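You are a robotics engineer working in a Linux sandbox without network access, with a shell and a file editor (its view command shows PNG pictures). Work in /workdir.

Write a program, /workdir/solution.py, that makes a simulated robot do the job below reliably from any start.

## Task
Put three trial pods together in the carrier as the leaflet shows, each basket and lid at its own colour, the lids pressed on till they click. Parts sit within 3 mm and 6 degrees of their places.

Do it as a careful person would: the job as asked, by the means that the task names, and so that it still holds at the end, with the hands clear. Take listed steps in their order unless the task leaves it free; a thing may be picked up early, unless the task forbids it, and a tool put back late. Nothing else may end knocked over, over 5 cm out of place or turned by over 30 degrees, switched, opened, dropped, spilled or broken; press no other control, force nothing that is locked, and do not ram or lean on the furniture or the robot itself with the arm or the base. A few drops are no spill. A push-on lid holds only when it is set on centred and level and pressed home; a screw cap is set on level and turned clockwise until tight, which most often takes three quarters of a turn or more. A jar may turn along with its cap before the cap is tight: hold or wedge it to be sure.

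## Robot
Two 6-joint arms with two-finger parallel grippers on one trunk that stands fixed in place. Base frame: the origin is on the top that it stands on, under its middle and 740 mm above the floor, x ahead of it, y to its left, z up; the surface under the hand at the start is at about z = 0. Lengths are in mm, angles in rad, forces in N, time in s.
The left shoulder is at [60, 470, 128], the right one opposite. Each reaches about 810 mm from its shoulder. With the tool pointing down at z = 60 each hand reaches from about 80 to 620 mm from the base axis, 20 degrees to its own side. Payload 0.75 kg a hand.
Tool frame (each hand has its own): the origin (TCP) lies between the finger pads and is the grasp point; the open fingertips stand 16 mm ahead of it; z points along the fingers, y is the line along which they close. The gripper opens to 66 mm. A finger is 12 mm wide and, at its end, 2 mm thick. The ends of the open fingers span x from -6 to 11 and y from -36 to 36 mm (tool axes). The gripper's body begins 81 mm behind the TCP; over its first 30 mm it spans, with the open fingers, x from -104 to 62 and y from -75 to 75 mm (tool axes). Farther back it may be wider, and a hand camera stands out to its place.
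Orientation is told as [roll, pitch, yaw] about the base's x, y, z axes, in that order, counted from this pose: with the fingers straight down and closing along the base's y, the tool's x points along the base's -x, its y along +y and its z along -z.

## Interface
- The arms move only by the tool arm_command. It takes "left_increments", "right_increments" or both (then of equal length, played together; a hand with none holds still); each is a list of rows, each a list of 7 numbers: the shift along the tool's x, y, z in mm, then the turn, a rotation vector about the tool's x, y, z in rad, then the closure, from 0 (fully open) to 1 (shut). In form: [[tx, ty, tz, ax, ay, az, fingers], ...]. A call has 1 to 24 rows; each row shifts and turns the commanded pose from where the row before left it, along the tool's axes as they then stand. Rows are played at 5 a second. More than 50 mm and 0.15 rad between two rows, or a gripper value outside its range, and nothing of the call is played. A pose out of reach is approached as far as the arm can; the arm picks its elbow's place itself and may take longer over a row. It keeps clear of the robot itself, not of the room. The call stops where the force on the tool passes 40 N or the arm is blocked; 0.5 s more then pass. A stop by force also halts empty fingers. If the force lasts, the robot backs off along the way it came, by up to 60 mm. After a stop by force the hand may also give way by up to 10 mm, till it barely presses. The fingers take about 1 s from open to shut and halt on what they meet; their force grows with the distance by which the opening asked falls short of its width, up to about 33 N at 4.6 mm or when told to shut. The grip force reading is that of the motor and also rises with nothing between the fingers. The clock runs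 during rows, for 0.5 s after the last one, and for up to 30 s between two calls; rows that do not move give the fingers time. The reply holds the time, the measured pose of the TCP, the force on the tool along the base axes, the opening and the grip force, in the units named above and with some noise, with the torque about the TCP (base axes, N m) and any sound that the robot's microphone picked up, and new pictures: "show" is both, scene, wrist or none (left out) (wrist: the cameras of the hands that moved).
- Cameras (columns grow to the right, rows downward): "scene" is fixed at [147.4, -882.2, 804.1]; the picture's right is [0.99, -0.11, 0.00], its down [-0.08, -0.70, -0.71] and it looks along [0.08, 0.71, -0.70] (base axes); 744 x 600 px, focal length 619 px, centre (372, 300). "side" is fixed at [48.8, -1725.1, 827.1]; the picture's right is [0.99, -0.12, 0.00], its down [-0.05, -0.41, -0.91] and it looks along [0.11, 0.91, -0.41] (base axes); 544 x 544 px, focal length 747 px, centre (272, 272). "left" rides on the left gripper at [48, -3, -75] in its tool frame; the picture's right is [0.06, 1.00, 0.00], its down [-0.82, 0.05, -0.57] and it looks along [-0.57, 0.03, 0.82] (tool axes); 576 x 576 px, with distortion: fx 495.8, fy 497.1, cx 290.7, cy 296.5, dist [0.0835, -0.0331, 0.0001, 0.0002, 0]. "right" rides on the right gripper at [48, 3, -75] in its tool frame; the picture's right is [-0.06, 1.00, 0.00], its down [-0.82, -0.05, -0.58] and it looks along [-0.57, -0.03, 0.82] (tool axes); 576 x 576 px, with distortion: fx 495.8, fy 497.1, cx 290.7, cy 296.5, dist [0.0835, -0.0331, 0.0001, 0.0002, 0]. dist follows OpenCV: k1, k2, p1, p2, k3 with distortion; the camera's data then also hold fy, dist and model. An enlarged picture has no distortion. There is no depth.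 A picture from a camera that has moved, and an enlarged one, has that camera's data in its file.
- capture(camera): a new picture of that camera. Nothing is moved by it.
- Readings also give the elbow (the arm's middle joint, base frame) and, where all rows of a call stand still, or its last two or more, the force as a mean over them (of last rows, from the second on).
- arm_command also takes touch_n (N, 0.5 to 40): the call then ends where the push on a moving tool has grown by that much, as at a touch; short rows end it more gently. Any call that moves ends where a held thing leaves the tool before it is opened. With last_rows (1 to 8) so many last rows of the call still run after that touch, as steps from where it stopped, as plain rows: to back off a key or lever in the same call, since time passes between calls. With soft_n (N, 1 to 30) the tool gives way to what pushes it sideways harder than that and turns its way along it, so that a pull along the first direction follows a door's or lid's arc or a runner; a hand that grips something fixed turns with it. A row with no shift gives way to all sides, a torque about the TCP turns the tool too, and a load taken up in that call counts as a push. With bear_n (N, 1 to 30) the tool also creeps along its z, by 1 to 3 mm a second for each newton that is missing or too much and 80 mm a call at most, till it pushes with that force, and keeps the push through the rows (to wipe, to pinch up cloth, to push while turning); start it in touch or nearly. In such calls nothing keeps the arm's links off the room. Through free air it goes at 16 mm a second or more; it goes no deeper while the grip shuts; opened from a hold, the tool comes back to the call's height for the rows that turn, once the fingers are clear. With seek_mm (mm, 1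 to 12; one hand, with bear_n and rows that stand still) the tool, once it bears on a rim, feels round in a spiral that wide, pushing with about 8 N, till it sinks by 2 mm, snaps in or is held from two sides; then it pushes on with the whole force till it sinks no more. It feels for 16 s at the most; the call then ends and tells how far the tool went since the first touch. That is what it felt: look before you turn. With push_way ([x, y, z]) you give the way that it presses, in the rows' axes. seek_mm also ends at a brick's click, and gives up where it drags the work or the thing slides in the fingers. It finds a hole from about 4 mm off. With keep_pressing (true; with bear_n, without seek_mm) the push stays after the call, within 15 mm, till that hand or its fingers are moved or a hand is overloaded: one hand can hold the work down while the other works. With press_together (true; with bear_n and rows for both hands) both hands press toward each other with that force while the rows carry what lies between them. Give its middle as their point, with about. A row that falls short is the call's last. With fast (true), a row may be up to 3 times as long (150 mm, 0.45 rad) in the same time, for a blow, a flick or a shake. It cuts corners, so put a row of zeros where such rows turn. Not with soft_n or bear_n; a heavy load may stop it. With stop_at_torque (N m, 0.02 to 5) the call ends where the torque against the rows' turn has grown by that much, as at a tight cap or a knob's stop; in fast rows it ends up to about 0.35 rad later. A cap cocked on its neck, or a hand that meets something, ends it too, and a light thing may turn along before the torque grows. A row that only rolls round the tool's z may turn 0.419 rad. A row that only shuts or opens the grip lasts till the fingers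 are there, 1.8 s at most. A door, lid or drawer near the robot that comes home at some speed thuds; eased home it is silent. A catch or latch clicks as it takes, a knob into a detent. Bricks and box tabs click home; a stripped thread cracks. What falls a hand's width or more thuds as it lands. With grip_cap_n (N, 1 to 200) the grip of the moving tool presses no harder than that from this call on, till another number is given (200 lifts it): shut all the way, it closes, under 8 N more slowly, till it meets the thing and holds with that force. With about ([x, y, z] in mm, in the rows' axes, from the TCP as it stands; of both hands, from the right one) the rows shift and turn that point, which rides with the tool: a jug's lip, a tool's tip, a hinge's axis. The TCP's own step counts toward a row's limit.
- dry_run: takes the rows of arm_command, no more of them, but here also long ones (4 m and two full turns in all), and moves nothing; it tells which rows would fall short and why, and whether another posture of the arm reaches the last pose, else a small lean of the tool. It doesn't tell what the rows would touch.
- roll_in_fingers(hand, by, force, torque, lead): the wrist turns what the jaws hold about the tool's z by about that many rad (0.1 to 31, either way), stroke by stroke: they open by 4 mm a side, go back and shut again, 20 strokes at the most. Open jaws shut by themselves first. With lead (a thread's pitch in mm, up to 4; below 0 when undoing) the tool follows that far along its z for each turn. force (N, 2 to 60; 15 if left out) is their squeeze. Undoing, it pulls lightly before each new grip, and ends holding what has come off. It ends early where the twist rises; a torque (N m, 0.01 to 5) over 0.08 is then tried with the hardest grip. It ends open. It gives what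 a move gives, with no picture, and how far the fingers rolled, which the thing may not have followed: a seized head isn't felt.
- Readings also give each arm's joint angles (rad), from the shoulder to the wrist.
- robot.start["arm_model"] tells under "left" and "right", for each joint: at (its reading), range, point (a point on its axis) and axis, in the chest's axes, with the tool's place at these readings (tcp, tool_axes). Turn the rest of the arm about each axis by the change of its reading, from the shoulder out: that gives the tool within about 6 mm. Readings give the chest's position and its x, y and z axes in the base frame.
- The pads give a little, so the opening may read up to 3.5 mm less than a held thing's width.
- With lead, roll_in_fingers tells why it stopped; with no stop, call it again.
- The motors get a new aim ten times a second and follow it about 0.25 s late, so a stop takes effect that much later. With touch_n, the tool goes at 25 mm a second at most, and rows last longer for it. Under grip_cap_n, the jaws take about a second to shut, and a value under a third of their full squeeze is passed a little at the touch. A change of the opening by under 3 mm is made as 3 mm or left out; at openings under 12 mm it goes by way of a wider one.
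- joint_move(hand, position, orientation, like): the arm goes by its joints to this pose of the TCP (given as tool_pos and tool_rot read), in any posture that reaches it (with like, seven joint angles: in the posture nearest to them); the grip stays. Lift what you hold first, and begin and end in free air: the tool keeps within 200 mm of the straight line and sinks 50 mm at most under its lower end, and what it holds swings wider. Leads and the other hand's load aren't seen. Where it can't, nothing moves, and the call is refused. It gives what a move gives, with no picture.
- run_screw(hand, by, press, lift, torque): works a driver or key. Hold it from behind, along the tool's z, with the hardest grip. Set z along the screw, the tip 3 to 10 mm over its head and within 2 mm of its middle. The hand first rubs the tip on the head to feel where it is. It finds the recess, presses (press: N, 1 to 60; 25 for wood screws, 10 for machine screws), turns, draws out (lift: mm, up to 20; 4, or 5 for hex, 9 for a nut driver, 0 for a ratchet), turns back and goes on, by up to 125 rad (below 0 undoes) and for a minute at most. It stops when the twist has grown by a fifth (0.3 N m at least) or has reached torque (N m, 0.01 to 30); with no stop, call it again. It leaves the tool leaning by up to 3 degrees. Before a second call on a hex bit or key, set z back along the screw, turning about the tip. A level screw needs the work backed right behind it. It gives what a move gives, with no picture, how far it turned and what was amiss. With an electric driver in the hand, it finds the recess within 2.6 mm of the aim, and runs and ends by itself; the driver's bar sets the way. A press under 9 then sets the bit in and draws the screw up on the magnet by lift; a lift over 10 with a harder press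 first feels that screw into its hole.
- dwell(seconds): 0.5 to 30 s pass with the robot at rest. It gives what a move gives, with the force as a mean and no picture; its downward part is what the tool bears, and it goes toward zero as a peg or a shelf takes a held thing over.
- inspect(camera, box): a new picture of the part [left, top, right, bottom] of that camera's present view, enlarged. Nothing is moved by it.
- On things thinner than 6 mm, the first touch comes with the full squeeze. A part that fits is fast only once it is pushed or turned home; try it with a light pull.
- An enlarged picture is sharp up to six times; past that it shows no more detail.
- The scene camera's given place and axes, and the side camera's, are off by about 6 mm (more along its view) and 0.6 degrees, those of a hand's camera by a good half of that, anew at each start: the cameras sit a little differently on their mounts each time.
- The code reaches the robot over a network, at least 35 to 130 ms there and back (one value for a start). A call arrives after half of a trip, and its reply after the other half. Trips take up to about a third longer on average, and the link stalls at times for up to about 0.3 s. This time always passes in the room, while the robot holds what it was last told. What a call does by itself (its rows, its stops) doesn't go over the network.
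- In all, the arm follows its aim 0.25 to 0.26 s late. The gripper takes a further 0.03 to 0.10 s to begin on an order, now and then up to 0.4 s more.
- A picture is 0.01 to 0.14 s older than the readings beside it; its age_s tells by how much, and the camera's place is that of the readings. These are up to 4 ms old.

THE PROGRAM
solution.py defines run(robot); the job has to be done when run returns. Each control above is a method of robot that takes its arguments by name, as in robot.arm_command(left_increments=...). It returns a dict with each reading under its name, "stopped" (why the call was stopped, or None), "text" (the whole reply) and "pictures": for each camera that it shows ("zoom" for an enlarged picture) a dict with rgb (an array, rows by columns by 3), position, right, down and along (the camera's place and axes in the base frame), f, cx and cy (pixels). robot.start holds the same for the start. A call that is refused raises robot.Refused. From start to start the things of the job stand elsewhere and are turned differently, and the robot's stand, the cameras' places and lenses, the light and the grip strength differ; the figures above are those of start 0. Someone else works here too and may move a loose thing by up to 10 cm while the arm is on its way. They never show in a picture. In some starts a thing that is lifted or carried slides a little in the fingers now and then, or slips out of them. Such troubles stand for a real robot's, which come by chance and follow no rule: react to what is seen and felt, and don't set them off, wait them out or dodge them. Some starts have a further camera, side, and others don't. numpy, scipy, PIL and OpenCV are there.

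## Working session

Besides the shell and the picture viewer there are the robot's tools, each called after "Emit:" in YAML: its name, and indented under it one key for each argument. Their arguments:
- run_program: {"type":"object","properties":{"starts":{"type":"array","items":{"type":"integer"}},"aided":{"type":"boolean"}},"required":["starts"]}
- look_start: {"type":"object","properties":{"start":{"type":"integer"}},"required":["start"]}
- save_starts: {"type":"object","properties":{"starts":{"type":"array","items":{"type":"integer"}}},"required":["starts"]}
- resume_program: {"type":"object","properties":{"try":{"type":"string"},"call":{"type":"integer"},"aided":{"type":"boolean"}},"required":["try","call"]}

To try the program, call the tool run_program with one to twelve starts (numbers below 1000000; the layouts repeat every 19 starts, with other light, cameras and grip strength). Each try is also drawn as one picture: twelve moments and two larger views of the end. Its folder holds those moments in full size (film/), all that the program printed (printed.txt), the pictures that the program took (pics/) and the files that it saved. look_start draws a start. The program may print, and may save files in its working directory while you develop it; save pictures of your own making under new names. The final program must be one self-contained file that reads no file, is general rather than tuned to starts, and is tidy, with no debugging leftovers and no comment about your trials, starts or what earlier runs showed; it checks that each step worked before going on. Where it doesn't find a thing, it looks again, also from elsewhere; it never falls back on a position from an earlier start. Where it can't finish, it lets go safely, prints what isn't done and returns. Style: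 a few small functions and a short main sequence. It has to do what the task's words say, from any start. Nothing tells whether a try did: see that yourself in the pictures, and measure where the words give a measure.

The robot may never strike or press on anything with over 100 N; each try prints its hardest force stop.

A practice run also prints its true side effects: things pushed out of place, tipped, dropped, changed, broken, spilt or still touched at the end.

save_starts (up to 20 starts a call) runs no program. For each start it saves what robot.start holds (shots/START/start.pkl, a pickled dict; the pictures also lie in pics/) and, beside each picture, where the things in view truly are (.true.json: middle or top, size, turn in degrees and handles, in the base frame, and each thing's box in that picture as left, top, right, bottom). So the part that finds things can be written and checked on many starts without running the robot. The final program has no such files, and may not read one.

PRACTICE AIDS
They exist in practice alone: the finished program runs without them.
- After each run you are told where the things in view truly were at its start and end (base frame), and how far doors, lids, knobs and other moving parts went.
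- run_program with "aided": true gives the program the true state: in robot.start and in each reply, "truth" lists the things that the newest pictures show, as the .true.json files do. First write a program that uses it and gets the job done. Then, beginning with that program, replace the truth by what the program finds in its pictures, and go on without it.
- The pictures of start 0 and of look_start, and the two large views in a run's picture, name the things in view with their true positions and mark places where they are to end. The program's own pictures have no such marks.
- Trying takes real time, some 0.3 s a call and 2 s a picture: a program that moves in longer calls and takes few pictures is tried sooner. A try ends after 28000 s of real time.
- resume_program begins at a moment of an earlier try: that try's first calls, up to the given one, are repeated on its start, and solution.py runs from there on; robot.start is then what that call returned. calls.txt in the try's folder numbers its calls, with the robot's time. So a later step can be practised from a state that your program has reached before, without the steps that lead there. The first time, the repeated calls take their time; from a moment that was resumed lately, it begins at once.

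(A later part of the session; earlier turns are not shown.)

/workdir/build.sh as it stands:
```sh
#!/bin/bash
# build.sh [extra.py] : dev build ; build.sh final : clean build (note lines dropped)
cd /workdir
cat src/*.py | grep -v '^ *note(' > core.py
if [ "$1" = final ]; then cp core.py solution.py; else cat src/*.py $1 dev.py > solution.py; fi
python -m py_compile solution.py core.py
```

```bash
cd /workdir && cat src/b_vis.py
```

```text
# ---------------------------------------------------------------- pictures

def ramp(value, zero, one):
    return np.clip((value - zero) / (one - zero), 0, 1).astype(np.float32)


def sample(image, pixels):
    return cv2.remap(image, pixels.astype(np.float32), None, cv2.INTER_LINEAR)


class View:
    """A hand camera's picture, with what is needed to tell where it was taken."""

    def __init__(self, arm, picture):
        self.arm, self.state, self.opening = arm, arm.state(), arm.read('gripper_width')
        self.focal = np.array([picture['f'], picture.get('fy', picture['f'])])
        self.centre = np.array([picture['cx'], picture['cy']]) - 0.5
        self.bend = picture.get('dist', (0, 0))
        rgb = picture['rgb'].astype(np.float32)
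        log = np.log(cv2.GaussianBlur(rgb, (0, 0), 1.2) + 4)
        self.green, cool = log[..., 1] - (log[..., 0] + log[..., 2]) / 2, log[..., 2] - log[..., 0]
        table = (abs(self.green - 0.195) < 0.075) & (abs(cool) < 0.25) & (log[..., 1] > 3.9)
        cast = float(np.median(cool[table])) if table.mean() > 0.03 else 0.0
        self.rgb, self.cool, self.light = rgb, cool - cast, rgb.mean(2)
        self.table_light = np.median(self.light[table]) if table.any() else 100
        self.tint = rgb[..., 2] - rgb[..., 0] * np.float32(np.exp(cast))
        self.clear = np.ones_like(self.light)
        for side in (-1, 1):
            outline = self.pixels(carry(inv(arm.mount), finger(side, self.opening)))
            outline = cv2.convexHull(outline.astype(np.int32))
            cv2.fillPoly(self.clear, [outline], 0)
            cv2.polylines(self.clear, [outline], True, 0, 36)

    def pose(self):
        return self.arm.camera(self.state)

    def pixels(self, points):
        ray = points[..., :2] / np.maximum(points[..., 2:], 1)
        r2 = np.minimum((ray ** 2).sum(-1, keepdims=True), 1.2)
        return self.centre + self.focal * ray * (1 + self.bend[0] * r2 + self.bend[1] * r2 ** 2)

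    def from_above(self, grid):
        """For each surface, how far the picture shows it at the points of a level grid."""
        camera = self.pose()
        pixels = self.pixels(carry(inv(camera), grid))
        offset = grid - camera[:3, 3]
        seen = sample(self.clear, pixels) * (norm(offset[..., :2], axis=-1) < -1.7 * offset[..., 2])
        green, cool, light = (sample(channel, pixels) for channel in (self.green, self.cool, self.light))
        cold, warm, plain = ramp(cool, 0.15, 0.35), ramp(cool, -0.2, -0.35), ramp(abs(cool + 0.04), 0.35, 0.22)
        grey = plain * ramp(green, 0.13, 0.09)
        maps = dict(teal=cold * ramp(green, 0.02, 0.12), blue=cold * ramp(green, 0.1, 0), table=plain - grey,
                    brown=warm * ramp(green, 0.12, 0.04), warm=ramp(cool, -0.3, -0.45), light=np.log(light + 4),
                    grey=grey, pale=grey * ramp(light / self.table_light, 0.4, 1.1), seen=1)
        return {name: seen * share for name, share in maps.items()}


def level_grid(centre, half, step, z):
    span = np.arange(-half, half, step)
    return np.stack(np.meshgrid(centre[0] + span, centre[1] + span, [z], indexing='ij'), -1)[:, :, 0]


def likeness(kind, colour, ring):
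    """How well the rings round each point of a view from above match such a part."""
    if kind == 'cup':
        rim = ring('light', 21, 25) - np.maximum(ring('light', 14, 19), ring('light', 27, 31))
        signs, spill = [ring('grey', 0, 24), ring('table', 27, 33) + 0.35, rim * 5], ring('grey', 26, 30)
    elif kind == 'basket':
        collar = ring(colour, 20.5, 24)
        signs = [ring('brown', 0, 18), ring('brown', 0, 3.2), collar + 0.2, ring('table', 26, 32) + 0.35]
        spill = ring(colour, 25, 29) + 1 - collar
    elif kind == 'lid':
        signs = [ring(colour, 6, 20), ring(colour, 20, 27) + 0.25, 1.3 - ring(colour, 0, 3.2)]
        spill = ring(colour, 29, 34)
    else:
        hollow = ring('light', 23, 31) - ring('light', 15, 20)
        signs, spill = [ring(colour, 23, 32), ring('grey', 35, 42) + 0.4, hollow * 8], ring(colour, 34, 40)
    return np.minimum.reduce(signs) - 0.3 * spill


def rings(view, level, step=2):
    """A level grid over what the view shows, and a function for a surface's share in a ring round each point."""
    camera = view.pose()
    drop = camera[2, 3] - level
    grid = level_grid(camera[:2, 3] + 1.2 * drop * camera[:2, 2], 1.2 * drop, step, level)
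    maps, radius = view.from_above(grid), step * np.hypot(*np.mgrid[-21:22, -21:22])

    @lru_cache(None)
    def ring(name, inner, outer):
        kernel = ((radius >= inner) & (radius < outer)).astype(np.float32)
        share = cv2.filter2D(maps[name], -1, kernel / kernel.sum(), borderType=cv2.BORDER_CONSTANT)
        return share if name == 'seen' else share / np.maximum(ring('seen', inner, outer), 0.05)

    return grid, ring


def summits(score, ring):
    """Where a score for the points of such a grid has a clear peak."""
    score = cv2.GaussianBlur(score * (ring('seen', 0, 28) > 0.6), (0, 0), 1)
    return (score == maximum_filter(score, 19)) & (score > 0.4)


def candidates(view, kind):
    """Colours and tops of what may be parts of this kind, standing on the table."""
    grid, ring = rings(view, SHAPES[kind].height)
    return [(colour, top) for colour in ([None] if kind == 'cup' else COLOURS)
            for top in grid[summits(likeness(kind, colour, ring), ring)]]


def skins(kind, colour):
    return {'cup': ['pale'], 'basket': ['warm', colour], 'lid': [colour]}[kind]


def strays(view, kind, colour):
    """Points where the view shows a patch of such a part's surface, with some table round it."""
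    grid, ring = rings(view, 20)
    skin = skins(kind, colour)[0]
    return grid[summits(np.minimum(ring(skin, 0, 20) - ring(skin, 32, 42), ring('table', 32, 42) + 0.2), ring)]


def silhouette(view, kind, colour, near):
    """How well a part that rests near this point can match the view, and its tilt, x, y and heading when it does."""
    eye = view.pose()[:3, 3]

    def shadow(points):
        return eye + (points - eye) * eye[2] / (eye[2] - points[..., 2:])

    grid = level_grid(shadow(near), 80, 1, 0)
    maps = view.from_above(grid)
    skin = np.max([maps[name] for name in skins(kind, colour)], 0)
    sign = 1.3 * skin - 0.7 * maps['table'] - 0.3 * maps['seen']

    def cover(place, tilt):
        outline = 16 * (shadow(carry(resting(kind, tilt, *place), body(kind))) - grid[0, 0])[:, 1::-1]
        return cv2.fillConvexPoly(np.zeros_like(sign), cv2.convexHull(outline.astype(np.int32)), 1, shift=4)

    (wide, high), (narrow, low) = PROFILES[kind][-2:]
    side, found = np.arctan2(low - high, wide - narrow), []
    for tilt, heading in [(np.pi, 0)] + [(side, heading) for heading in np.arange(0, 6.2, 0.79)]:
        simplex = (*near[:2], heading) + np.eye(4, 3) * (8, 8, 0.4)
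        best = minimize(lambda place: -np.vdot(cover(place, tilt), sign), simplex[3], method='Nelder-Mead',
                        options=dict(initial_simplex=simplex, xatol=0.2, fatol=5))
        found.append((best.fun, tilt, best.x))
    _, tilt, place = min(found, key=lambda f: f[0])
    return np.average(sign, weights=cover(place, tilt) + 1e-9), (tilt, *place)


def edges(view, rim, colour, pose, reach):
    """Points of a rim, their pixels, the normals there, and the edge's strength at each half pixel along these."""
    radius, far, near, edge = rim
    angle = np.linspace(0, 2 * np.pi, 72 if radius > 5 else 18, endpoint=False)
    outward = np.c_[np.cos(angle), np.sin(angle), 0 * angle]
    points = outward * radius
    points[:, 2] = -np.where(outward @ inv(pose)[:3, 3] > radius, near, far)
    pixels = view.pixels(carry(pose, points))
    along = view.pixels(carry(pose, points + 0.01 * np.cross(UP, outward))) - pixels
    along /= norm(along, axis=1, keepdims=True)
    normals = np.c_[-along[:, 1], along[:, 0]]
    line = pixels[:, None] + np.arange(-reach - 4, reach + 4.1, 0.5)[:, None] * normals[:, None]
    image = dict(any=view.rgb, tint=view.tint, fade=view.tint).get(edge, view.light)
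    profile = sum(sample(image, line + aside * along[:, None]) for aside in (-1.5, 0, 1.5)) / 3
    rise = 2 * gaussian_filter1d(profile, 2, axis=1, order=1)
    if edge == 'line':
        strength = -8 * gaussian_filter1d(profile, 3, order=2)
    elif edge == 'any':
        strength = norm(rise, axis=2)
    else:
        strength = rise if edge == 'brighten' or (edge == 'tint') != (colour == 'brown') else -rise
    return points, pixels, normals, (strength * (sample(view.clear, line) > 0.99))[:, 8:-8]


def peaks(strength):
    """Where each row has its likeliest peak, in pixels from its middle, and whether that is a clear one."""
    steps = (np.arange(strength.shape[1]) - strength.shape[1] // 2) / 2
    best = (strength * np.exp(-0.5 * (steps / steps[-1]) ** 2))[:, 1:-1].argmax(1) + 1
    before, peak, after = (strength[np.arange(len(best)), best + k] for k in (-1, 0, 1))
    offset = steps[best] + 0.25 * np.clip((before - after) / np.minimum(before - 2 * peak + after, -1e-6), -2, 2)
    return offset, (peak > 1.5) & (1.05 * peak >= np.maximum(before, after))


def measure(view, kind, colour, guess, doubt, squeeze=0.0):
    """A part's pose in the camera frame and the share of its rims that agree with it.

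    The doubt is that of the guess: three shifts and two tilts. The edges first vote on many poses within it.
    """
    shape, x = SHAPES[kind], np.zeros(5)
    scale, oval = view.focal[0] / norm(guess[:3, 3]), np.diag([1 + squeeze / 2, 1 - squeeze, 1, 1])

    def posed(x):
        return guess @ frame(x[:3], (*x[3:], 0))

    def trace(reach):
        return map(np.concatenate, zip(*(edges(view, rim, colour, posed(x) @ oval, reach) for rim in shape.rims)))

    def misfit(x):
        return ((view.pixels(carry(posed(x) @ oval, points)) - pixels) * normals).sum(1)

    reach = int(3 * max(doubt) * scale) + 1
    points, pixels, normals, strength = trace(reach)
    support = maximum_filter(np.tanh(strength / 4), (1, 3 + 2 * int(scale)))
    bins = np.clip(2 * (reach + TRIALS @ slopes(misfit, x, doubt)[1].T) + 0.5, 0, 4 * reach).astype(int)
    x = TRIALS[(support[np.arange(len(points)), bins].sum(1) - norm(TRIALS, axis=1) ** 2).argmax()] * doubt
    for reach in (int(3 + 1.5 * scale), int(3 + scale / 2), 2):
        points, pixels, normals, strength = trace(reach)
        in_view, (offset, clear) = strength[:, 2 * reach] != 0, peaks(strength)
        points, pixels, normals = (a[clear & in_view] for a in (points, pixels + offset[:, None] * normals, normals))
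        if len(points) < 25:
            return guess, 0.0
        x = fit(misfit, 3 * np.array(doubt), reach / 4, x)
    return posed(x), (abs(misfit(x)) < 0.5 + 0.16 * scale).sum() / max(in_view.sum(), 80)


def fingertips(views):
    """Pixels of the four corners of the open fingertips: what stays dark in all the views."""
    bright = np.percentile([cv2.GaussianBlur(view.light, (0, 0), 0.7) for view in views], 75, axis=0)
    corners = []
    for inward, left, rim in ((1, 0, np.s_[170:, :40]), (-1, 340, np.s_[170:, -40:])):
        patch = bright[120:330, left:left + 236]
        dark, light = np.percentile(patch, [15, 70])
        labels = cv2.connectedComponents((patch < dark + 0.35 * (light - dark)).astype(np.uint8))[1]
        blob = np.argwhere(labels == np.bincount(labels[rim].ravel())[1:].argmax() + 1)[:, ::-1] + (left, 120)
        for way in ((inward, -1.5), (inward, 0.05)):
            corners.append(blob[blob @ way >= (blob @ way).max() - 0.6].mean(0))
    return np.array(corners)
```

```bash
cd /workdir && cat src/c_arm.py src/d_world.py
```

```text
# ---------------------------------------------------------------- arms

class Arm:
    """One arm, steered by where its tool truly is rather than by where the motors read it."""

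    # Likely size of the joints' zero errors, the tool's offset and the camera's turn on its mount.
    DOUBT = np.array([0.01, 0.01, 0, 0.01, 0.04, 0.04, 0.04, 8, 5, 2, 0.006, 0.006, 0.006]) + 1e-9

    def __init__(self, robot, side):
        self.robot, self.side, self.reply = robot, side, robot.start
        self.model = robot.start['arm_model'][side]
        self.chest = np.array(robot.start['chest position'])
        self.shoulder = self.chest + self.model['point'][1]
        self.error, self.closure, self.clicks, self.taken_at = np.zeros(len(self.DOUBT)), 0.0, 0, None
        picture, camera = robot.start['pictures'][side], np.eye(4)
        camera[:3] = np.transpose([picture[key] for key in ('right', 'down', 'along', 'position')])
        self.mount = inv(self.reading()) @ frame(*split(camera))

    def read(self, name):
        return self.reply[f'{self.side}_{name}']

    def reading(self):
        return frame(self.read('tool_pos'), Rotation.from_euler('xyz', self.read('tool_rot')).as_rotvec()) @ DOWN

    def state(self):
        """The tool's pose as read, and how it shifts and turns with each joint's error and with its own offset."""
        reading, effects = self.reading(), []
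        chain = inv(reading) @ frame(self.chest)
        angles = np.subtract(self.read('joint angles'), self.model['at'])
        for axis, point, angle in zip(np.array(self.model['axis']), np.array(self.model['point']), angles):
            turn = chain[:3, :3] @ axis
            effects.append([*np.cross(carry(chain, point), turn), *turn])
            chain = chain @ frame(point, axis * angle) @ frame(-point)
        return reading, np.vstack([effects, np.eye(3, 6)])

    def tool(self, state=None, error=None):
        reading, effects = state or self.state()
        return reading @ frame(*((self.error if error is None else error)[:10] @ effects).reshape(2, 3))

    def camera(self, state, error=None):
        error = self.error if error is None else error
        return self.tool(state, error) @ self.mount @ frame(turn=error[10:])

    def find_mount(self, views):
        """Corrects the camera's place on the hand by where it sees the fingertips."""
        tips, corners = [(x, y * OPENING / 2, TIP) for y in (-1, 1) for x in (5, -5)], fingertips(views)
        shift = fit(lambda x: (views[0].pixels(carry(inv(frame(x) @ self.mount), tips)) - corners).ravel(),
                    (4, 4, 4), 5, rounds=8)
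        self.mount = frame(shift) @ self.mount

    def outward(self, point):
        return np.arctan2(*(np.asarray(point)[:2] - self.shoulder[:2])[::-1])

    def around(self, swing, radius, z, lean):
        """A pose at this radius from the shoulder, swung from straight ahead toward the other arm."""
        yaw = -np.sign(self.shoulder[1]) * swing
        return pointing((*(self.shoulder[:2] + radius * np.array([np.cos(yaw), np.sin(yaw)])), z), yaw, lean)

    def reaches(self, pose):
        return norm(carry(pose, (0, 0, -WRIST)) - self.shoulder) < REACH

    def rows(self, poses):
        """Rows that lead through these true poses."""
        skew = inv(self.tool()) @ self.reading()
        poses = [self.reading()] + [pose @ skew for pose in poses]
        return [[*np.concatenate(split(inv(a) @ b)).tolist(), self.closure] for a, b in zip(poses, poses[1:])]

    def allows(self, poses):
        with suppress(self.robot.Refused):
            return 'every row is in reach' in self.robot.dry_run(**{self.side + '_increments': self.rows(poses)})['text']

    def play(self, rows, **options):
        try:
            self.reply = self.robot.arm_command(**{self.side + '_increments': rows}, show='none', **options)
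        except self.robot.Refused as refusal:
            raise Trouble(f'the {self.side} arm refuses: {refusal}')
        self.clicks += any(sound in str(self.reply.get('heard')) for sound in ('snap', 'click'))
        return self.reply

    def step(self, poses, rest=3):
        if self.play(self.rows(poses) + [[0] * 6 + [self.closure]] * rest)['stopped']:
            raise Trouble(f"the {self.side} arm stopped: {self.reply['stopped']}")

    def move(self, goal):
        """Goes straight to the goal, making up for the arm's sag on the way."""
        for _ in range(12):
            poses = between(self.tool(), goal)
            self.step(poses[:6])
            if len(poses) <= 6 and norm(self.tool()[:3, 3] - goal[:3, 3]) < 12:
                return
        raise Trouble(f'the {self.side} arm does not get to {goal[:3, 3].round()}')

    def swing(self, goal):
        """Goes to the goal by the joints, which lets the wrist bend the other way; tells whether it could."""
        shift, turn = split(goal @ inv(self.tool()) @ self.reading() @ DOWN)
        try:
            self.reply = self.robot.joint_move(hand=self.side, position=shift.tolist(),
                                               orientation=Rotation.from_rotvec(turn).as_euler('xyz').tolist(),
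                                               like=[*self.read('joint angles')[:4], 0, 0, 0])
        except self.robot.Refused:
            return False
        self.move(goal)
        return True

    def approach(self, goal, way=UP, within=0.7):
        """Comes to the goal from the given side, advancing only while on line; returns how far short it ends.

        The joints stick, so the steps get shorter toward the end and errors are undone bit by bit.
        It ends early at a touch: where the push grows beyond the friction felt on the way.
        """
        friction, expected = max(2, self.read('ft_force')[2]), -np.inf
        for tries in range(30):
            pose, push = self.tool(), self.read('ft_force')[2]
            left = (pose - goal)[:3, 3] @ way
            aside = (pose - goal)[:3, 3] - left * way
            on_line = norm(aside) < within * (1 + tries / 15) + 0.1 * max(left, 0)
            if left < expected:
                friction = max(friction, push)
            if left < 0.7 and on_line or push > friction + 3.5:
                break
            advance = max(0.55 * left, min(left, 3), 0) if on_line else 0
            turn = split(inv(pose) @ goal)[1]
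            self.step(between(pose, frame(-advance * way - 0.7 * aside) @ pose @ frame(turn=0.7 * turn), 12))
            expected = left - 0.85 * advance if advance > 2 else -np.inf
        note('   approach', tries, 'left', round(left, 1), aside, 'push', push, friction)
        return left

    def grip(self, opening):
        self.closure = 1 - opening / OPENING
        self.play([[0] * 6 + [self.closure]] * 3, grip_cap_n=GRIP)

    def holds(self):
        return self.closure == 1 and self.read('gripper_width') > 36

    def look(self):
        return View(self, self.robot.capture(camera=self.side)['pictures'][self.side])


# ---------------------------------------------------------------- the bench

Sighting = namedtuple('Sighting', 'arm state pose kind level quality')


def located(sighting, error=None):
    """Where the line of sight to a part's top meets its level, the part's pose, and its distance from the camera."""
    camera = sighting.arm.camera(sighting.state, error)
    pose = camera @ sighting.pose
    ray = (pose - camera)[:3, 3]
    return camera[:3, 3] + ray * (sighting.level - camera[2, 3]) / ray[2], pose, norm(ray)


def sight(view, kind, colour, top, doubt=(4, 4, 3, 0.02, 0.02)):
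    """A sighting of such a part with its top at about this point, or None."""
    pose, quality = measure(view, kind, colour, inv(view.pose()) @ frame(top), doubt)
    sighting = Sighting(view.arm, view.state, pose, kind, top[2], quality)
    _, pose, distance = located(sighting)
    if quality > (0.45 if kind == 'socket' else 0.65) and abs(pose[2, 3] - top[2]) < 2 * doubt[2] + 0.015 * distance:
        return sighting


def discover(view, doubt=(4, 4, 5, 0.02, 0.02)):
    """The colour and a sighting of each part that the view shows standing on the table."""
    found = ((colour, sight(view, kind, colour, top, doubt)) for kind in SHAPES for colour, top in candidates(view, kind))
    return [(colour, sighting) for colour, sighting in found if sighting]


def apart(a, b):
    return norm((a - b)[:2])


class Part:
    """A part or a socket, with the sightings of it since it was last moved."""

    def __init__(self, kind, colour):
        self.kind, self.colour, self.shape = kind, colour, SHAPES[kind]
        self.place, self.sightings, self.off_centre = None, [], np.zeros(3)

    def __str__(self):
        return f'{self.colour or "empty"} {self.kind}'

    def top(self, arm=None):
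        """The middle of its top, going by the closest look, and by one of this arm's if there is any."""
        if not self.sightings:
            return self.place
        return located(min(self.sightings, key=lambda s: (s.arm is not arm, norm(s.pose[:3, 3]))))[0]

    def seat(self, part, arm=None):
        """Where that part's top belongs when it sits on this one."""
        return np.array([*(self.top(arm) - self.off_centre)[:2], part.shape.seat])


class Bench:
    """All that is known of the things on the table."""

    def __init__(self, robot):
        self.arms = [Arm(robot, side) for side in ('right', 'left')]
        self.parts, self.groups, self.leaflet, self.missed = [], [], None, np.zeros(3)
        self.pods = {colour: [] for colour in COLOURS}

    def calibrate(self):
        """Finds the arms' errors that make all sightings of a thing agree, upright and at its level."""
        groups = [group for group in self.groups if group]

        def misfit(x):
            errors, out = dict(zip(self.arms, x.reshape(2, -1))), []
            for group in groups:
                tops, poses, ranges = map(np.array, zip(*(located(s, errors[s.arm]) for s in group)))
                noise = (0.15 + 0.0012 * ranges) * (2.5 if group[0].kind == 'socket' else 1)
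                scatter = tops - np.average(tops, 0, noise ** -2)
                out.append(np.c_[scatter[:, :2], (poses[:, 2, 3] - tops[:, 2]) / 3, poses[:, :2, 2] * 20] / noise[:, None])
            return np.concatenate(out).ravel()

        x = np.concatenate([arm.error for arm in self.arms])
        for scale in (2,) if x.any() else (30, 10, 4, 2, 2):
            x = fit(misfit, np.tile(Arm.DOUBT, 2), scale, x, rounds=1)
        for arm, error in zip(self.arms, x.reshape(2, -1)):
            arm.error = error

    def gather(self, found, gap=8):
        """Takes like sightings within the gap for one part; of unlike ones that overlap, the better counts."""
        for colour, sighting in sorted(found, key=lambda f: ((f[0], f[1].kind) == ('brown', 'basket'), -f[1].quality)):
            top = located(sighting)[0]
            near = [part for part in self.parts if apart(part.top(), top) < 45]
            if not near:
                near = [Part(sighting.kind, colour)]
                self.parts += near
                self.moved(near[0], top)
            if (near[0].kind, near[0].colour) == (sighting.kind, colour) and norm(near[0].top() - top) < gap:
                near[0].sightings.append(sighting)

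    def learn(self, views):
        """Makes a first map from views of the whole table, which also tell each arm's errors."""
        found = [find for view in views for find in discover(view, (4, 4, 12, 0.02, 0.02))]
        for gap in (45, 8):
            self.parts, self.groups = [], []
            self.gather(found, gap)
            self.calibrate()
        self.find_leaflet(views)

    def loose(self, kind, colour):
        """The known parts that would serve for this place in a pod, from right to left."""
        built = sum(self.pods.values(), [])
        return sorted((part for part in self.parts if part.kind == kind and part.colour in (colour, None)
                       and part not in built), key=lambda part: part.top()[1])

    def lose(self, part, arm, how):
        """Forgets a part that this arm has missed, and returns the trouble to be raised."""
        self.parts.remove(part)
        self.missed = arm.tool()[:3, 3]
        return Trouble(f'the {part} {how}')

    def clicks(self):
        return sum(arm.clicks for arm in self.arms)

    def moved(self, part, top):
        part.place, part.sightings = top, []
        self.groups.append(part.sightings)

    def check(self, view, part):
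        """Looks for a part about where it should be, notes what was seen, and returns its pose or None."""
        top = part.top(view.arm)
        sighting = sight(view, part.kind, part.colour, top) or sight(view, part.kind, part.colour, top, (6, 6, 7, 0.2, 0.2))
        if sighting is None:
            return None
        place, pose, _ = located(sighting)
        if abs(pose[2, 3] - top[2]) > 4 and part.kind != 'socket' or norm(pose[:2, 2]) > 0.1:
            self.moved(part, pose[:3, 3])
        else:
            if apart(place, top) > 4:
                self.moved(part, place)
            part.sightings.append(sighting)
            self.calibrate()
        return pose

    def find_leaflet(self, views, step=5):
        """Finds the middle of the leaflet's front edge: it hides the table, which shows on three sides of it."""
        grid = level_grid((500, 0), 600, step, 0)
        maps = [view.from_above(grid) for view in views]
        table, seen = (np.max([m[name] for m in maps], 0) for name in ('table', 'seen'))
        best, (x, y) = 1.5, step * np.mgrid[-55:56, -55:56]
        for yaw in np.arange(-0.6, 0.6, 0.02):
            deep, aside = x * np.cos(yaw) + y * np.sin(yaw), abs(y * np.cos(yaw) - x * np.sin(yaw))
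            zones = ((seen - 3 * table, (deep > 0) & (deep < 100) & (aside < 210)),
                     (table, (deep > -20) & (deep <= 0) & (aside < 210)),
                     (table, (deep > 0) & (deep < 60) & (aside >= 210) & (aside < 240)))
            score = sum(cv2.filter2D(sign, -1, zone / zone.sum()) for sign, zone in zones) * (grid[..., 0] > 250)
            if score.max() > best:
                best, self.leaflet = score.max(), frame(grid.reshape(-1, 3)[score.argmax()], (0, 0, yaw))

    def clearance(self, points, but=()):
        """About how near these points come to the leaflet, the carrier or any other part."""
        gaps = [100]
        if self.leaflet is not None:
            deep, aside, z = carry(inv(self.leaflet), points).T
            gaps.append(np.maximum.reduce([abs(aside) - 210, 0.45 * z - 0.89 * deep, z - 265]).min())
        for part in self.parts:
            x, y, z = (points - part.top()).T
            if part.kind == 'socket':
                gaps.append(np.maximum.reduce([abs(x + 12) - 65, abs(y) - 55, points[:, 2] - 8]).min())
            if part not in but:
                gaps.append(np.maximum(np.hypot(x, y) - part.shape.radius, z).min())
        return min(gaps)
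```

```bash
cd /workdir && cat src/e_task.py; cat dev.py; cat x_drop.py
```

```text
# ---------------------------------------------------------------- planning and travel

SURVEY = [(swing, 200, 260, -0.35) for swing in (0.1, 0.6, 1.1, 1.55)] + \
         [(swing, 400, 280, 0.0) for swing in (1.4, 1.05, 0.7, 0.35, 0.0)]
PARK = (0.0, 250, 260, 0.0)
LEANS = (0.0, 0.2, 0.35, 0.5, 0.65, -0.25, -0.5)
HEADROOM = 100
Grasp = namedtuple('Grasp', 'arm lean yaw_from yaw_to')


def grip_pose(part, top, yaw, lean):
    """The tool's pose when it holds the part with its top at that point."""
    return pointing(top - part.shape.grip * UP, yaw, lean) @ frame((0, 0, part.shape.bite - TIP))


def aloft(part, top, yaw, lean):
    """The tool's pose straight above, at which the part hangs clear of all else."""
    return grip_pose(part, np.array([*top[:2], HEADROOM + part.shape.height]), yaw, lean)


def travel(bench, arm, goal):
    """Rises above the parts and goes to the goal, by a bend toward the shoulder if the leaflet is in the way."""
    if arm.tool()[2, 3] < HEADROOM + TIP - 10:
        arm.move(raised(arm.tool(), HEADROOM + TIP + 10 - arm.tool()[2, 3]))
    start, routes = arm.tool(), []
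    middle = start @ frame(*(0.5 * x for x in split(inv(start) @ goal)))
    radius = middle[:3, 3] - (*arm.shoulder[:2], middle[2, 3])
    for bend in (0, 50, 100, 150):
        via = frame(-bend * radius / norm(radius)) @ middle
        points = np.vstack([carry(pose, HULL) for pose in between(start, via) + between(via, goal)])
        routes.append((min(bench.clearance(points, bench.parts), 25) - 0.03 * bend, [via, goal] if bend else [goal]))
    for pose in max(routes, key=lambda route: route[0])[1]:
        arm.move(pose)


def make_way(bench, arm=None):
    """Parks all arms but this one."""
    for other in bench.arms:
        if other is not arm and norm(other.tool()[:3, 3] - other.around(*PARK)[:3, 3]) > 30:
            travel(bench, other, other.around(*PARK))


def yaws(bench, arm, part, top, lean, but):
    """(cost, yaw) for the ways in which this arm reaches the part with its top there, best first."""
    ways = []
    for turn in np.linspace(-1.5, 1.5, 11):
        yaw = arm.outward(top) + turn
        if arm.reaches(aloft(part, top, yaw, lean)):
            gap = bench.clearance(carry(grip_pose(part, top, yaw, lean), HULL), but)
            ways.append((abs(turn) * (1 + 4 * abs(lean)) + 0.03 * max(20 - gap, 0) ** 2, yaw))
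    return sorted(ways)


def plan(bench, part, target):
    """The handiest grasp with which one arm can bring the part's top to the target, or None."""
    ends, options = (part.top(), target), []
    but = [other for other in bench.parts if min(apart(other.top(), end) for end in ends) < 20]
    for arm, lean in product(bench.arms, LEANS):
        here, there = (yaws(bench, arm, part, end, lean, but) for end in ends)
        options += [(3 * abs(lean) + a[0] + b[0], Grasp(arm, lean, a[1], b[1])) for a, b in product(here[:5], there[:3])]

    @lru_cache(None)
    def allowed(arm, end, yaw, lean):
        make_way(bench, arm)
        return arm.allows([pose(part, ends[end], yaw, lean) for pose in (aloft, grip_pose)])

    for cost, grasp in sorted(options, key=lambda option: option[0]):
        if allowed(grasp.arm, 0, grasp.yaw_from, grasp.lean) and allowed(grasp.arm, 1, grasp.yaw_to, grasp.lean):
            note('plan', part, part.top(), '->', target, grasp.arm.side, 'lean', grasp.lean, 'turns', np.array([grasp.yaw_from - grasp.arm.outward(part.top()), grasp.yaw_to - grasp.arm.outward(target)]), 'cost', round(cost, 1), 'dry', allowed.cache_info().misses)
            return grasp


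def free_spot(bench, part):
    """Where the part's top will be on a clear place of the table that both arms reach well."""
    ring = 45 * np.array([(np.cos(a), np.sin(a), 0) for a in np.arange(0, 6.2, 0.4)])
    spots = level_grid((280, 0), 180, 20, 0).reshape(-1, 3)
    return min(spots, key=lambda spot: max(norm(spot - arm.shoulder) for arm in bench.arms) + 2 * max(180 - spot[0], 0)
               + 10 * max(30 - bench.clearance(spot + ring, [part]), 0)) + part.shape.height * UP


# ---------------------------------------------------------------- looking

def survey(bench):
    """Looks over the whole table with both hands."""
    views = []
    for arm in bench.arms:
        make_way(bench, arm)
        for station in SURVEY:
            arm.move(arm.around(*station))
            views.append(arm.look())
        arm.find_mount(views[-len(SURVEY):])
    bench.learn(views)
    note('survey', [(str(p), p.top()[:2].round().tolist()) for p in bench.parts], bench.leaflet is not None and split(bench.leaflet))


def find(bench, kind, colour):
    """The loose parts of this kind and colour; looks for any that is missing, first where one was last missed."""
    wanted = sum(len(pod) < 2 for pod in bench.pods.values()) if kind == 'cup' else 1
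    stations = [(arm, arm.around(*station)) for arm, station in product(bench.arms, SURVEY)]
    for arm, pose in sorted(stations, key=lambda s: apart(carry(s[1], (-60, 0, 250)), bench.missed)):
        if len(bench.loose(kind, colour)) >= wanted:
            break
        make_way(bench, arm)
        travel(bench, arm, pose)
        bench.gather(discover(arm.look()))
        note('  search', arm.side, pose[:2, 3], [(str(p), p.top()) for p in bench.loose(kind, colour)])
    if not bench.loose(kind, colour):
        raise Lost(f'no {kind} is to be found for the {colour} pod')
    return bench.loose(kind, colour)


def examine(bench, arm, part, yaw, lean, back=70):
    """A close look at the part from that far behind its grip: its pose, or None if it is not there."""
    arm.move(grip_pose(part, part.top(arm), yaw, lean) @ frame((0, 0, -back)))
    pose = bench.check(arm.look(), part)
    note('  look', part, back, pose is not None and (part.top(arm), pose[2, 3].round(1), np.degrees(pose[:2, 2]), part.sightings and round(part.sightings[-1].quality, 2)))
    return pose


def in_hand(bench, arm, part, expected):
    """The pose of the held part in the tool frame."""
    view = arm.look()
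    camera = inv(arm.tool()) @ view.pose()
    (pose, quality) = max((measure(view, part.kind, part.colour, inv(camera) @ expected, doubt, part.shape.squeeze)
                           for doubt in ((1.5, 1, 1.5, 0.02, 0.03), (4, 1.5, 4, 0.04, 0.2))), key=lambda found: found[1])
    note('  held', split(inv(expected) @ camera @ pose)[0], np.degrees(split(inv(expected) @ camera @ pose)[1]), round(quality, 2), view.opening)
    if quality < 0.35 or not arm.holds():
        raise Trouble(f'the {part} is not seen in the hand')
    return camera @ pose


# ---------------------------------------------------------------- handling

def take(bench, part, grasp):
    arm, lean, yaw, _ = grasp
    travel(bench, arm, aloft(part, part.top(arm), yaw, lean))
    for back in (70, 30):
        if examine(bench, arm, part, yaw, lean, back) is None:
            raise bench.lose(part, arm, 'is not where it was')
    goal = grip_pose(part, part.top(arm), yaw, lean)
    if arm.approach(goal, -goal[:3, 2], 1.2) > 2.5:
        raise Trouble(f'the fingers do not get round the {part}')
    arm.grip(0)
    note('  grip', arm.read('gripper_width'))
    arm.taken_at = arm.tool()
    if abs(arm.read('gripper_width') + 2.5 - 2 * part.shape.radius) > 5:
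        raise Trouble(f'the {part} is not between the fingers')
    arm.move(aloft(part, part.top(arm), yaw, lean))


def put(bench, part, grasp, target):
    """Lines the held part up over what it goes on, lowers it till it rests, lets go and looks at it."""
    arm, lean, _, yaw = grasp
    held = inv(grip_pose(part, np.zeros(3), 0, lean))
    below = max([0] + [other.top()[2] for other in bench.parts if other is not part and apart(other.top(), target) < 20])

    def goal(level):
        return frame((*target[:2], level), (0, 0, yaw)) @ inv(held)

    for _ in range(3):
        travel(bench, arm, aloft(part, target, yaw, lean))
        for foot, within in ((below + 8, 1.2), (min(below, SHAPES['cup'].seat) + 2, 0.6)):
            held = in_hand(bench, arm, part, held)
            arm.approach(goal(foot + part.shape.height), within=within)
        if arm.approach(goal(target[2] + (part.shape.release if below else 0)), within=2) < 4.5:
            break
    arm.step([raised(arm.tool(), 0.5 * max(arm.read('ft_force')[2], 0))])
    note('  unloaded', arm.read('ft_force'))
    arm.grip(OPENING)
    bench.moved(part, target)
    arm.move(raised(arm.tool(), 35))
    pose = examine(bench, arm, part, yaw, lean)
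    if pose is None:
        raise bench.lose(part, arm, 'does not stand where it was put')
    return pose


def let_go(bench):
    """Opens the hands; what one still holds is first put back where it was taken."""
    for arm in bench.arms:
        with suppress(Trouble):
            if arm.holds() and norm((arm.tool() - arm.taken_at)[:3, 3]) > 5:
                travel(bench, arm, raised(arm.taken_at, HEADROOM))
                arm.approach(arm.taken_at, within=2)
        if arm.closure:
            arm.grip(OPENING)


def press(bench, lid, grasp):
    """Presses on the lid's middle with the fingertips, harder and harder, till it clicks."""
    arm, lean, _, yaw = grasp
    arm.grip(24)
    goal = pointing(lid.top(arm) + 2 * UP, yaw, lean) @ frame((5 * np.sign(lean), 0, -TIP))
    arm.approach(goal, within=1)
    way = arm.tool()[:3, :3].T @ pointing((0, 0, 0), arm.outward(lid.top(arm)), -0.3)[:3, 2]
    clicks = arm.clicks
    for force in (10, 17, 23, 29):
        arm.play([[0] * 6 + [arm.closure]] * 15, bear_n=force, push_way=way.tolist())
        note('  press', force, (arm.tool() - goal)[:3, 3], arm.read('mean force'), arm.reply.get('heard'), arm.reply['stopped'])
        if arm.clicks > clicks:
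            break
    arm.move(raised(goal, 35))
    arm.grip(OPENING)
    examine(bench, arm, lid, yaw, lean)


def choose(bench, parts, base):
    """One of the parts and a grasp that brings it to the base; if no one arm reaches both, it is first moved closer."""
    for part in parts:
        grasp = plan(bench, part, base.seat(part))
        if grasp:
            return part, grasp
    for part in parts:
        spot = free_spot(bench, part)
        grasp = plan(bench, part, spot)
        if grasp:
            take(bench, part, grasp)
            put(bench, part, grasp, spot)
            return part, plan(bench, part, base.seat(part))
    raise Lost(f'the {parts[0]} is out of reach')


def bring(bench, part, grasp, base):
    """Seats the part on the base, which the same arm has seen from close by."""
    arm, lean, _, yaw = grasp
    if not any(s.arm is arm and norm(s.pose[:3, 3]) < 220 for s in base.sightings):
        travel(bench, arm, aloft(part, base.top(arm), yaw, lean))
        examine(bench, arm, base, yaw, lean, 90 if base.kind == 'socket' else 70)
    take(bench, part, grasp)
    pose = put(bench, part, grasp, base.seat(part, arm))
    off = part.top(arm) - base.seat(part, arm)
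    note('  off', off)
    if norm(off) > 3.5 or norm(pose[:2, 2]) > 0.05:
        raise Trouble(f'the {part} is not seated')
    if part.kind == 'basket':
        part.off_centre = off


def add(bench, kind, colour):
    """Adds the next part to the pod of this colour."""
    pod, clicks = bench.pods[colour], bench.clicks()
    if not pod:
        pod += find(bench, 'socket', colour)[:1]
    for _ in range(4):
        try:
            part, grasp = choose(bench, find(bench, kind, colour), pod[-1])
            bring(bench, part, grasp, pod[-1])
            if kind == 'lid' and bench.clicks() == clicks:
                press(bench, part, grasp)
            if kind == 'lid' and bench.clicks() == clicks:
                raise Trouble(f'the {part} does not click')
            pod.append(part)
            return
        except Trouble as trouble:
            print(f'{trouble}; trying again')
            let_go(bench)
    raise Lost(f'the {kind} of the {colour} pod is not in place')


def run(robot):
    bench = Bench(robot)
    survey(bench)
    colours = list(COLOURS)
    for kind, colour in product(('cup', 'basket', 'lid'), COLOURS):
        try:
            if colour in colours:
                add(bench, kind, colour)
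        except Lost as reason:
            print(f'Not done: {reason}')
            colours.remove(colour)
    make_way(bench)
    print('All three pods are together.' if len(colours) == 3 else 'Not all done.')




# ---- development wrapper
import pickle as _pickle, time as _time, traceback as _tb
np.set_printoptions(precision=1, suppress=True, linewidth=200)
class _Spy:
    def __init__(s, robot): s.r=robot; s.start=robot.start; s.Refused=robot.Refused; s.log=[]
    def __getattr__(s, name):
        def call(**k):
            try: r=getattr(s.r,name)(**k)
            except s.r.Refused as e:
                s.log.append((name,k,str(e))); raise
            s.log.append((name,k,r)); return r
        return call
_run=_main=run
_N=[]; _T=[]; LIMIT=9
def note(*a):
    import re
    s=re.sub(r'np.float64|array','',' '.join(map(str,a))); _N.append(f'{len(SPY.log) if not getattr(SPY.r,"offline",0)==1 else SPY.r.i:4d} '+s)
    if getattr(SPY.r,'offline',0)==1: print(_N[-1][:300])
_print=print
def print(*a):
    if getattr(SPY.r,'offline',0)!=1: _N.append(f'{len(SPY.log):4d} ## '+' '.join(map(str,a)))
    _print(*a)
    _T.append(a)
    if len(_T)==LIMIT: raise RuntimeError('enough')
class _P(_pickle.Pickler):
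    def persistent_id(s,o):
        if isinstance(o,type) and o.__name__ in ('Bench','Arm','Part','Sighting','Shape'): return o.__name__
        if isinstance(o,_Spy): return 'SPY'
        if isinstance(o,dict) and 'pictures' in o and 'clock' in o: return 'START'
class _U(_pickle.Unpickler):
    def persistent_load(s,n): return SPY.start if n=='START' else globals()[n]
_add=add
def add(bench,kind,colour):
    if len(bench.pods[colour])>['socket','cup','basket','lid'].index(kind): return
    if getattr(SPY.r,'offline',0)!=1: _P(open(f'ck_{len(SPY.log)}.pkl','wb')).dump(bench); note('ck',kind,colour,'dry',sum(n=='dry_run' for n,k,r in SPY.log))
    _add(bench,kind,colour)
def load(f):
    b=_U(open(f,'rb')).load()
    for p in b.parts: p.shape=SHAPES[p.kind]
    return b
if 'RESUME' in globals():
    _Bench=Bench
    def _run(robot):
        bench=load(RESUME)
        if 'prelude' in globals(): prelude(bench)
        g=globals(); g['survey']=lambda b:None; g['Bench']=lambda r:bench
        _ck=_P.persistent_id; _main(robot)
def run(robot):
    spy=_Spy(robot); globals()['SPY']=spy
    try: _run(spy)
    except Exception: _print(_tb.format_exc()[-600:])
    finally:
        def pack(r):
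            if isinstance(r,dict) and r.get('pictures'):
                r=dict(r); r['pictures']={c:{**p,'rgb':None} for c,p in r['pictures'].items()}
            return r
        if getattr(robot,'offline',0)!=1:
            open('notes.txt','w').write('\n'.join(_N)+'\n')
            _pickle.dump(dict(start=pack(robot.start),log=[(n,k,pack(r)) for n,k,r in spy.log]),open('log.pkl','wb'))

def scatter(bench, rng):
    for part in [p for p in bench.parts if p.kind!='socket']:
        top=part.top(); arm=min(bench.arms,key=lambda a:apart(a.shoulder,top)); yaw=arm.outward(top)
        make_way(bench,arm)
        leans=[l for l in ((-0.5,-0.25,0,0.2,0.35) if rng.random()<0.6 else (0,0.2,0.35)) if arm.reaches(aloft(part,top,yaw,l)) and bench.clearance(carry(grip_pose(part,top,yaw,l),HULL),[part])>10 and arm.allows([aloft(part,top,yaw,l),grip_pose(part,top,yaw,l)])]
        if not leans: continue
        try:
            take(bench,part,Grasp(arm,leans[0],yaw,yaw))
            up=raised(arm.tool(),50); arm.move(up)
            for lean in (1.5,1.2,0.9):
                if arm.swing(pointing((*top[:2],135),yaw,lean)): break
            note('drop',part,leans[0],lean,arm.read('joint angles'))
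            arm.grip(OPENING)
            arm.move(raised(arm.tool(),50))
            note('back',arm.swing(up),arm.read('joint angles'))
            bench.parts.remove(part)
        except Trouble as t:
            note('trouble',t); arm.grip(OPENING)
def _main(robot):
    bench=Bench(robot); survey(bench)
    scatter(bench,np.random.default_rng(1))
    for arm in bench.arms:
        make_way(bench,arm)
        for station in SURVEY:
            travel(bench,arm,arm.around(*station)); arm.look()
    make_way(bench)
    _P(open(f'ck_{len(SPY.log)}.pkl','wb')).dump(bench); note('ck end')
    for t in bench.arms[1].reply.get('truth',[]): note(t)
run=_main
```

```bash
cd /workdir && ./build.sh && cat t7.py | head -40 && cat t20.py && cat scan.py && cat ed.py && cat replay.py
```

```text
import core as C, sys, time, itertools
from replay import *
for run in sys.argv[1:]:
    f=Fake(run); t=time.process_time(); b=C.Bench(f); V=list(itertools.islice(views(run,C,b),18)); f.i=V[-1].i+1
    for a in b.arms: a.find_mount([v for v in V if v.arm is a])
    b.learn(V)
    T={}
    for n,k,r in f.log[:f.i]:
        for x in r.get('truth',[]): T[x['name'],tuple(x['centre'])]=x
    print(run,'cpu %.1f'%(time.process_time()-t),len(b.parts))
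    out=[]
    for p in b.parts:
        c=[np.array(x['centre'][:2]) for x in T.values() if p.kind in x['name'] and (p.colour or '') in x['name']]
        e=min((p.top()[:2]-x for x in c),key=np.linalg.norm) if c else p.top()[:2]
        out.append(f'{p} {e.round(1)} n{len(p.sightings)} q{p.sightings[0].quality:.2f}')
    print('   ','; '.join(out))
    L=[x for x in T.values() if 'leaflet' in x['name']]
    if L:
        a=np.radians(L[0]['yaw']+90); print('    leaflet true',np.array(L[0]['centre'][:2])-96.5*np.array([np.cos(a),np.sin(a)]),round(a,2),end=' ')
    print('got',C.split(b.leaflet))
    for a in b.arms: print('   ',a.side,np.degrees(a.error[:7]),a.error[7:10],np.degrees(a.error[10:]),a.mount[:3,3])
"""offline: fallen-part detection on the last 18 captures of scatter runs"""
import sys,time,pickle,glob
from replay import *
import core as C
class U(pickle.Unpickler):
    def persistent_load(s,n): return None if n in('START','SPY') else getattr(C,n)
for run in sys.argv[1:]:
    f=Fake(run); b=U(open(sorted(glob.glob(run+'/ck_*.pkl'))[-1],'rb')).load()
    for a in b.arms: a.reply=f.start
    V=list(views(run,C,b))[-18:]; T=[t for t in f.log[-1][2]['truth'] if 'leaf' not in t['name']]
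    # offset between truth and the bench's frame is a few mm
    res={i:[] for i in range(len(T))}; false=[]; tiles=[]; t0=time.time()
    for vi,v in enumerate(V):
        for kind,colour in [('cup',None)]+list(C.product(('basket','lid'),C.COLOURS)):
            for p in C.strays(v,kind,colour):
                if b.clearance(p[None])<5: continue
                q,(tilt,x,y,h)=C.silhouette(v,kind,colour,p)
                if q<0.5 or b.clearance(np.array([[x,y,20]]))<10: continue
                d=[np.hypot(t['centre'][0]-x,t['centre'][1]-y) for t in T]; i=int(np.argmin(d)); t=T[i]
                if kind in t['name'] and (colour or '') in t['name'] and d[i]<25:
                    res[i].append(f"v{vi} q{q:.2f} t{np.degrees(tilt):.0f}"+(f" h{np.degrees(h)%360:.0f}" if tilt<3 else '')+f" d({x-t['centre'][0]:.0f},{y-t['centre'][1]:.0f})")
                else: false.append(f"v{vi} {colour} {kind} q{q:.2f} ~{t['name'][:9]}..{t['name'][-3:]} {d[i]:.0f}")
    print(run,round(time.time()-t0))
    for i,t in enumerate(T): print('  ',t['name'],t['centre'][:2],'tilt',t['tilt'],'|',' | '.join(res[i]))
    print('   FALSE',false)
import sys,re,pickle,numpy as np
np.set_printoptions(precision=1, suppress=True, linewidth=220)
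num=lambda s:[float(x) for x in re.findall(r'-?\d+\.\d*',s)]
offs={'cup':[],'basket':[],'lid':[]}; presses=[]
for run in sys.argv[1:]:
    L=open(run+'/notes.txt').read().splitlines(); out=[]; kind=None; nheld=0; last=None
    for l in L:
        w=l.split()
        if len(w)<2: continue
        if w[1]=='plan':
            kind=w[3]; nheld=0; c=float(re.search(r'cost (\S+)',l)[1])
            if c>4: out.append(l[:170])
        if w[1]=='held':
            v=num(l); nheld+=1
            if max(map(abs,v[:3]))>(3.5 if nheld==1 else 1.2) or max(map(abs,v[3:5]))>2 or v[6]<0.68 or nheld==3: out.append(f'{kind} #{nheld} '+l[:100])
        if w[1]=='approach' and int(w[2])>13: out.append(l)
        if w[1]=='off': offs[kind].append(num(l)[:2])
        if w[1]=='press':
            if 'snap' in l: presses.append(int(w[2]))
        if w[1]=='##' and 'All three' not in l: out.append(l[:150])
    D=pickle.load(open(run+'/log.pkl','rb')); F=0; seen={}
    for i,(n,k,r) in enumerate(D['log'],1):
        if not isinstance(r,dict): out.append(f'{i} REFUSED {n} {r[:200]}'); continue
        if r.get('stopped') or r.get('heard') not in (None,'snap'): out.append(f"{i} {r.get('heard')} {r.get('stopped')}")
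        if r.get('heard')=='snap' and 'bear_n' not in k: presses.append(0)
        if n=='arm_command' and 'bear_n' not in k:
            f=max(np.linalg.norm(r[s+'_ft_force']) for s in('left','right'))
            if f>14: out.append(f"{i} force {r['left_ft_force']} {r['right_ft_force']}")
        for t in r.get('truth',[]):
            if t['tilt']>5 and abs(seen.get(t['name'],0)-t['tilt'])>3: out.append(f"{i} tilt {t['name']} {t['centre']} {t['tilt']}"); seen[t['name']]=t['tilt']
    print(run,len(D['log'])); [print('    ',o) for o in out[:25]]
for k,v in offs.items():
    if v: print(k,'off pct',np.percentile(np.linalg.norm(v,axis=1),[50,90,100]))
print('snap at',np.unique(presses,return_counts=True))
def sub(f,a,b):
    s=open(f).read(); assert s.count(a)==1,(f,a,s.count(a)); open(f,'w').write(s.replace(a,b))
def cut(f,a,b,new):
    s=open(f).read(); i=s.index(a); j=s.index(b,i+1) if b else len(s); open(f,'w').write(s[:i]+new+s[j:])
import pickle,cv2,numpy as np
from mont import montage
np.set_printoptions(precision=2, suppress=True, linewidth=200)
def unpack(r,run,i):
    if isinstance(r,dict) and r.get('pictures'):
        r=dict(r); r['pictures']={c:{**p,'rgb':cv2.imread(p['file'])[...,::-1].copy()} for c,p in r['pictures'].items()}
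    return r
class End(BaseException): pass
class Fake:
    offline=1
    class Refused(Exception): pass
    def __init__(s,run):
        D=pickle.load(open(run+'/log.pkl','rb')); s.run=run
        for c,p in D['start']['pictures'].items(): p['file']=f'{run}/pics/000_{c}.png'
        s.start=unpack(D['start'],run,0); s.log=D['log']; s.i=0
        import glob,os
        fs=[f for f in sorted(glob.glob(run+'/pics/*.png'),key=lambda f:int(os.path.basename(f).split('_')[0])) if not os.path.basename(f).startswith('000')]
        for n,k,r in s.log:
            if isinstance(r,dict):
                for c,p in (r.get('pictures') or {}).items(): p['file']=fs.pop(0); assert c in p['file'] or c=='zoom'
    def __getattr__(s,name):
        def call(**k):
            if name=='dry_run' and (s.i>=len(s.log) or s.log[s.i][0]!=name): return dict(text='every row is in reach')
            while s.i<len(s.log) and s.log[s.i][0]=='dry_run' and name!='dry_run': s.i+=1
            if s.i>=len(s.log) or s.log[s.i][0]!=name: raise End(f'diverged at {s.i} {name}')
            s.i+=1; r=s.log[s.i-1][2]
            if isinstance(r,str): raise s.Refused(r)
            return unpack(r,s.run,s.i)
        return call
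def views(run,C,bench=None):
    """all captures of a run as (index, View), with arms set to the last reply"""
    f=Fake(run); b=bench or C.Bench(f); A={a.side:a for a in b.arms}
    for i,(n,k,r) in enumerate(f.log):
        if n=='arm_command' and not isinstance(r,str):
            for h in A:
                if h+'_increments' in k: A[h].reply=r
        if n=='capture' and k['camera'] in A:
            p=unpack(r,run,i+1)['pictures'][k['camera']]; v=C.View(A[k['camera']],p); v.rgb=p['rgb']; v.i=i; yield v
def draw(C,im,v,kind,M,col=(0,255,255)):
    a=np.linspace(0,6.283,48,endpoint=False); d=np.c_[np.cos(a),np.sin(a),0*a]
    for r,t,b,e in C.SHAPES[kind].rims:
        P=d*r; P[:,2]=np.where(d@np.linalg.inv(M)[:3,3]>r,b,t)
        for u in v.pixels(C.carry(M,P)): cv2.circle(im,tuple((u*16).astype(int)),14,col,-1,cv2.LINE_AA,4)
```

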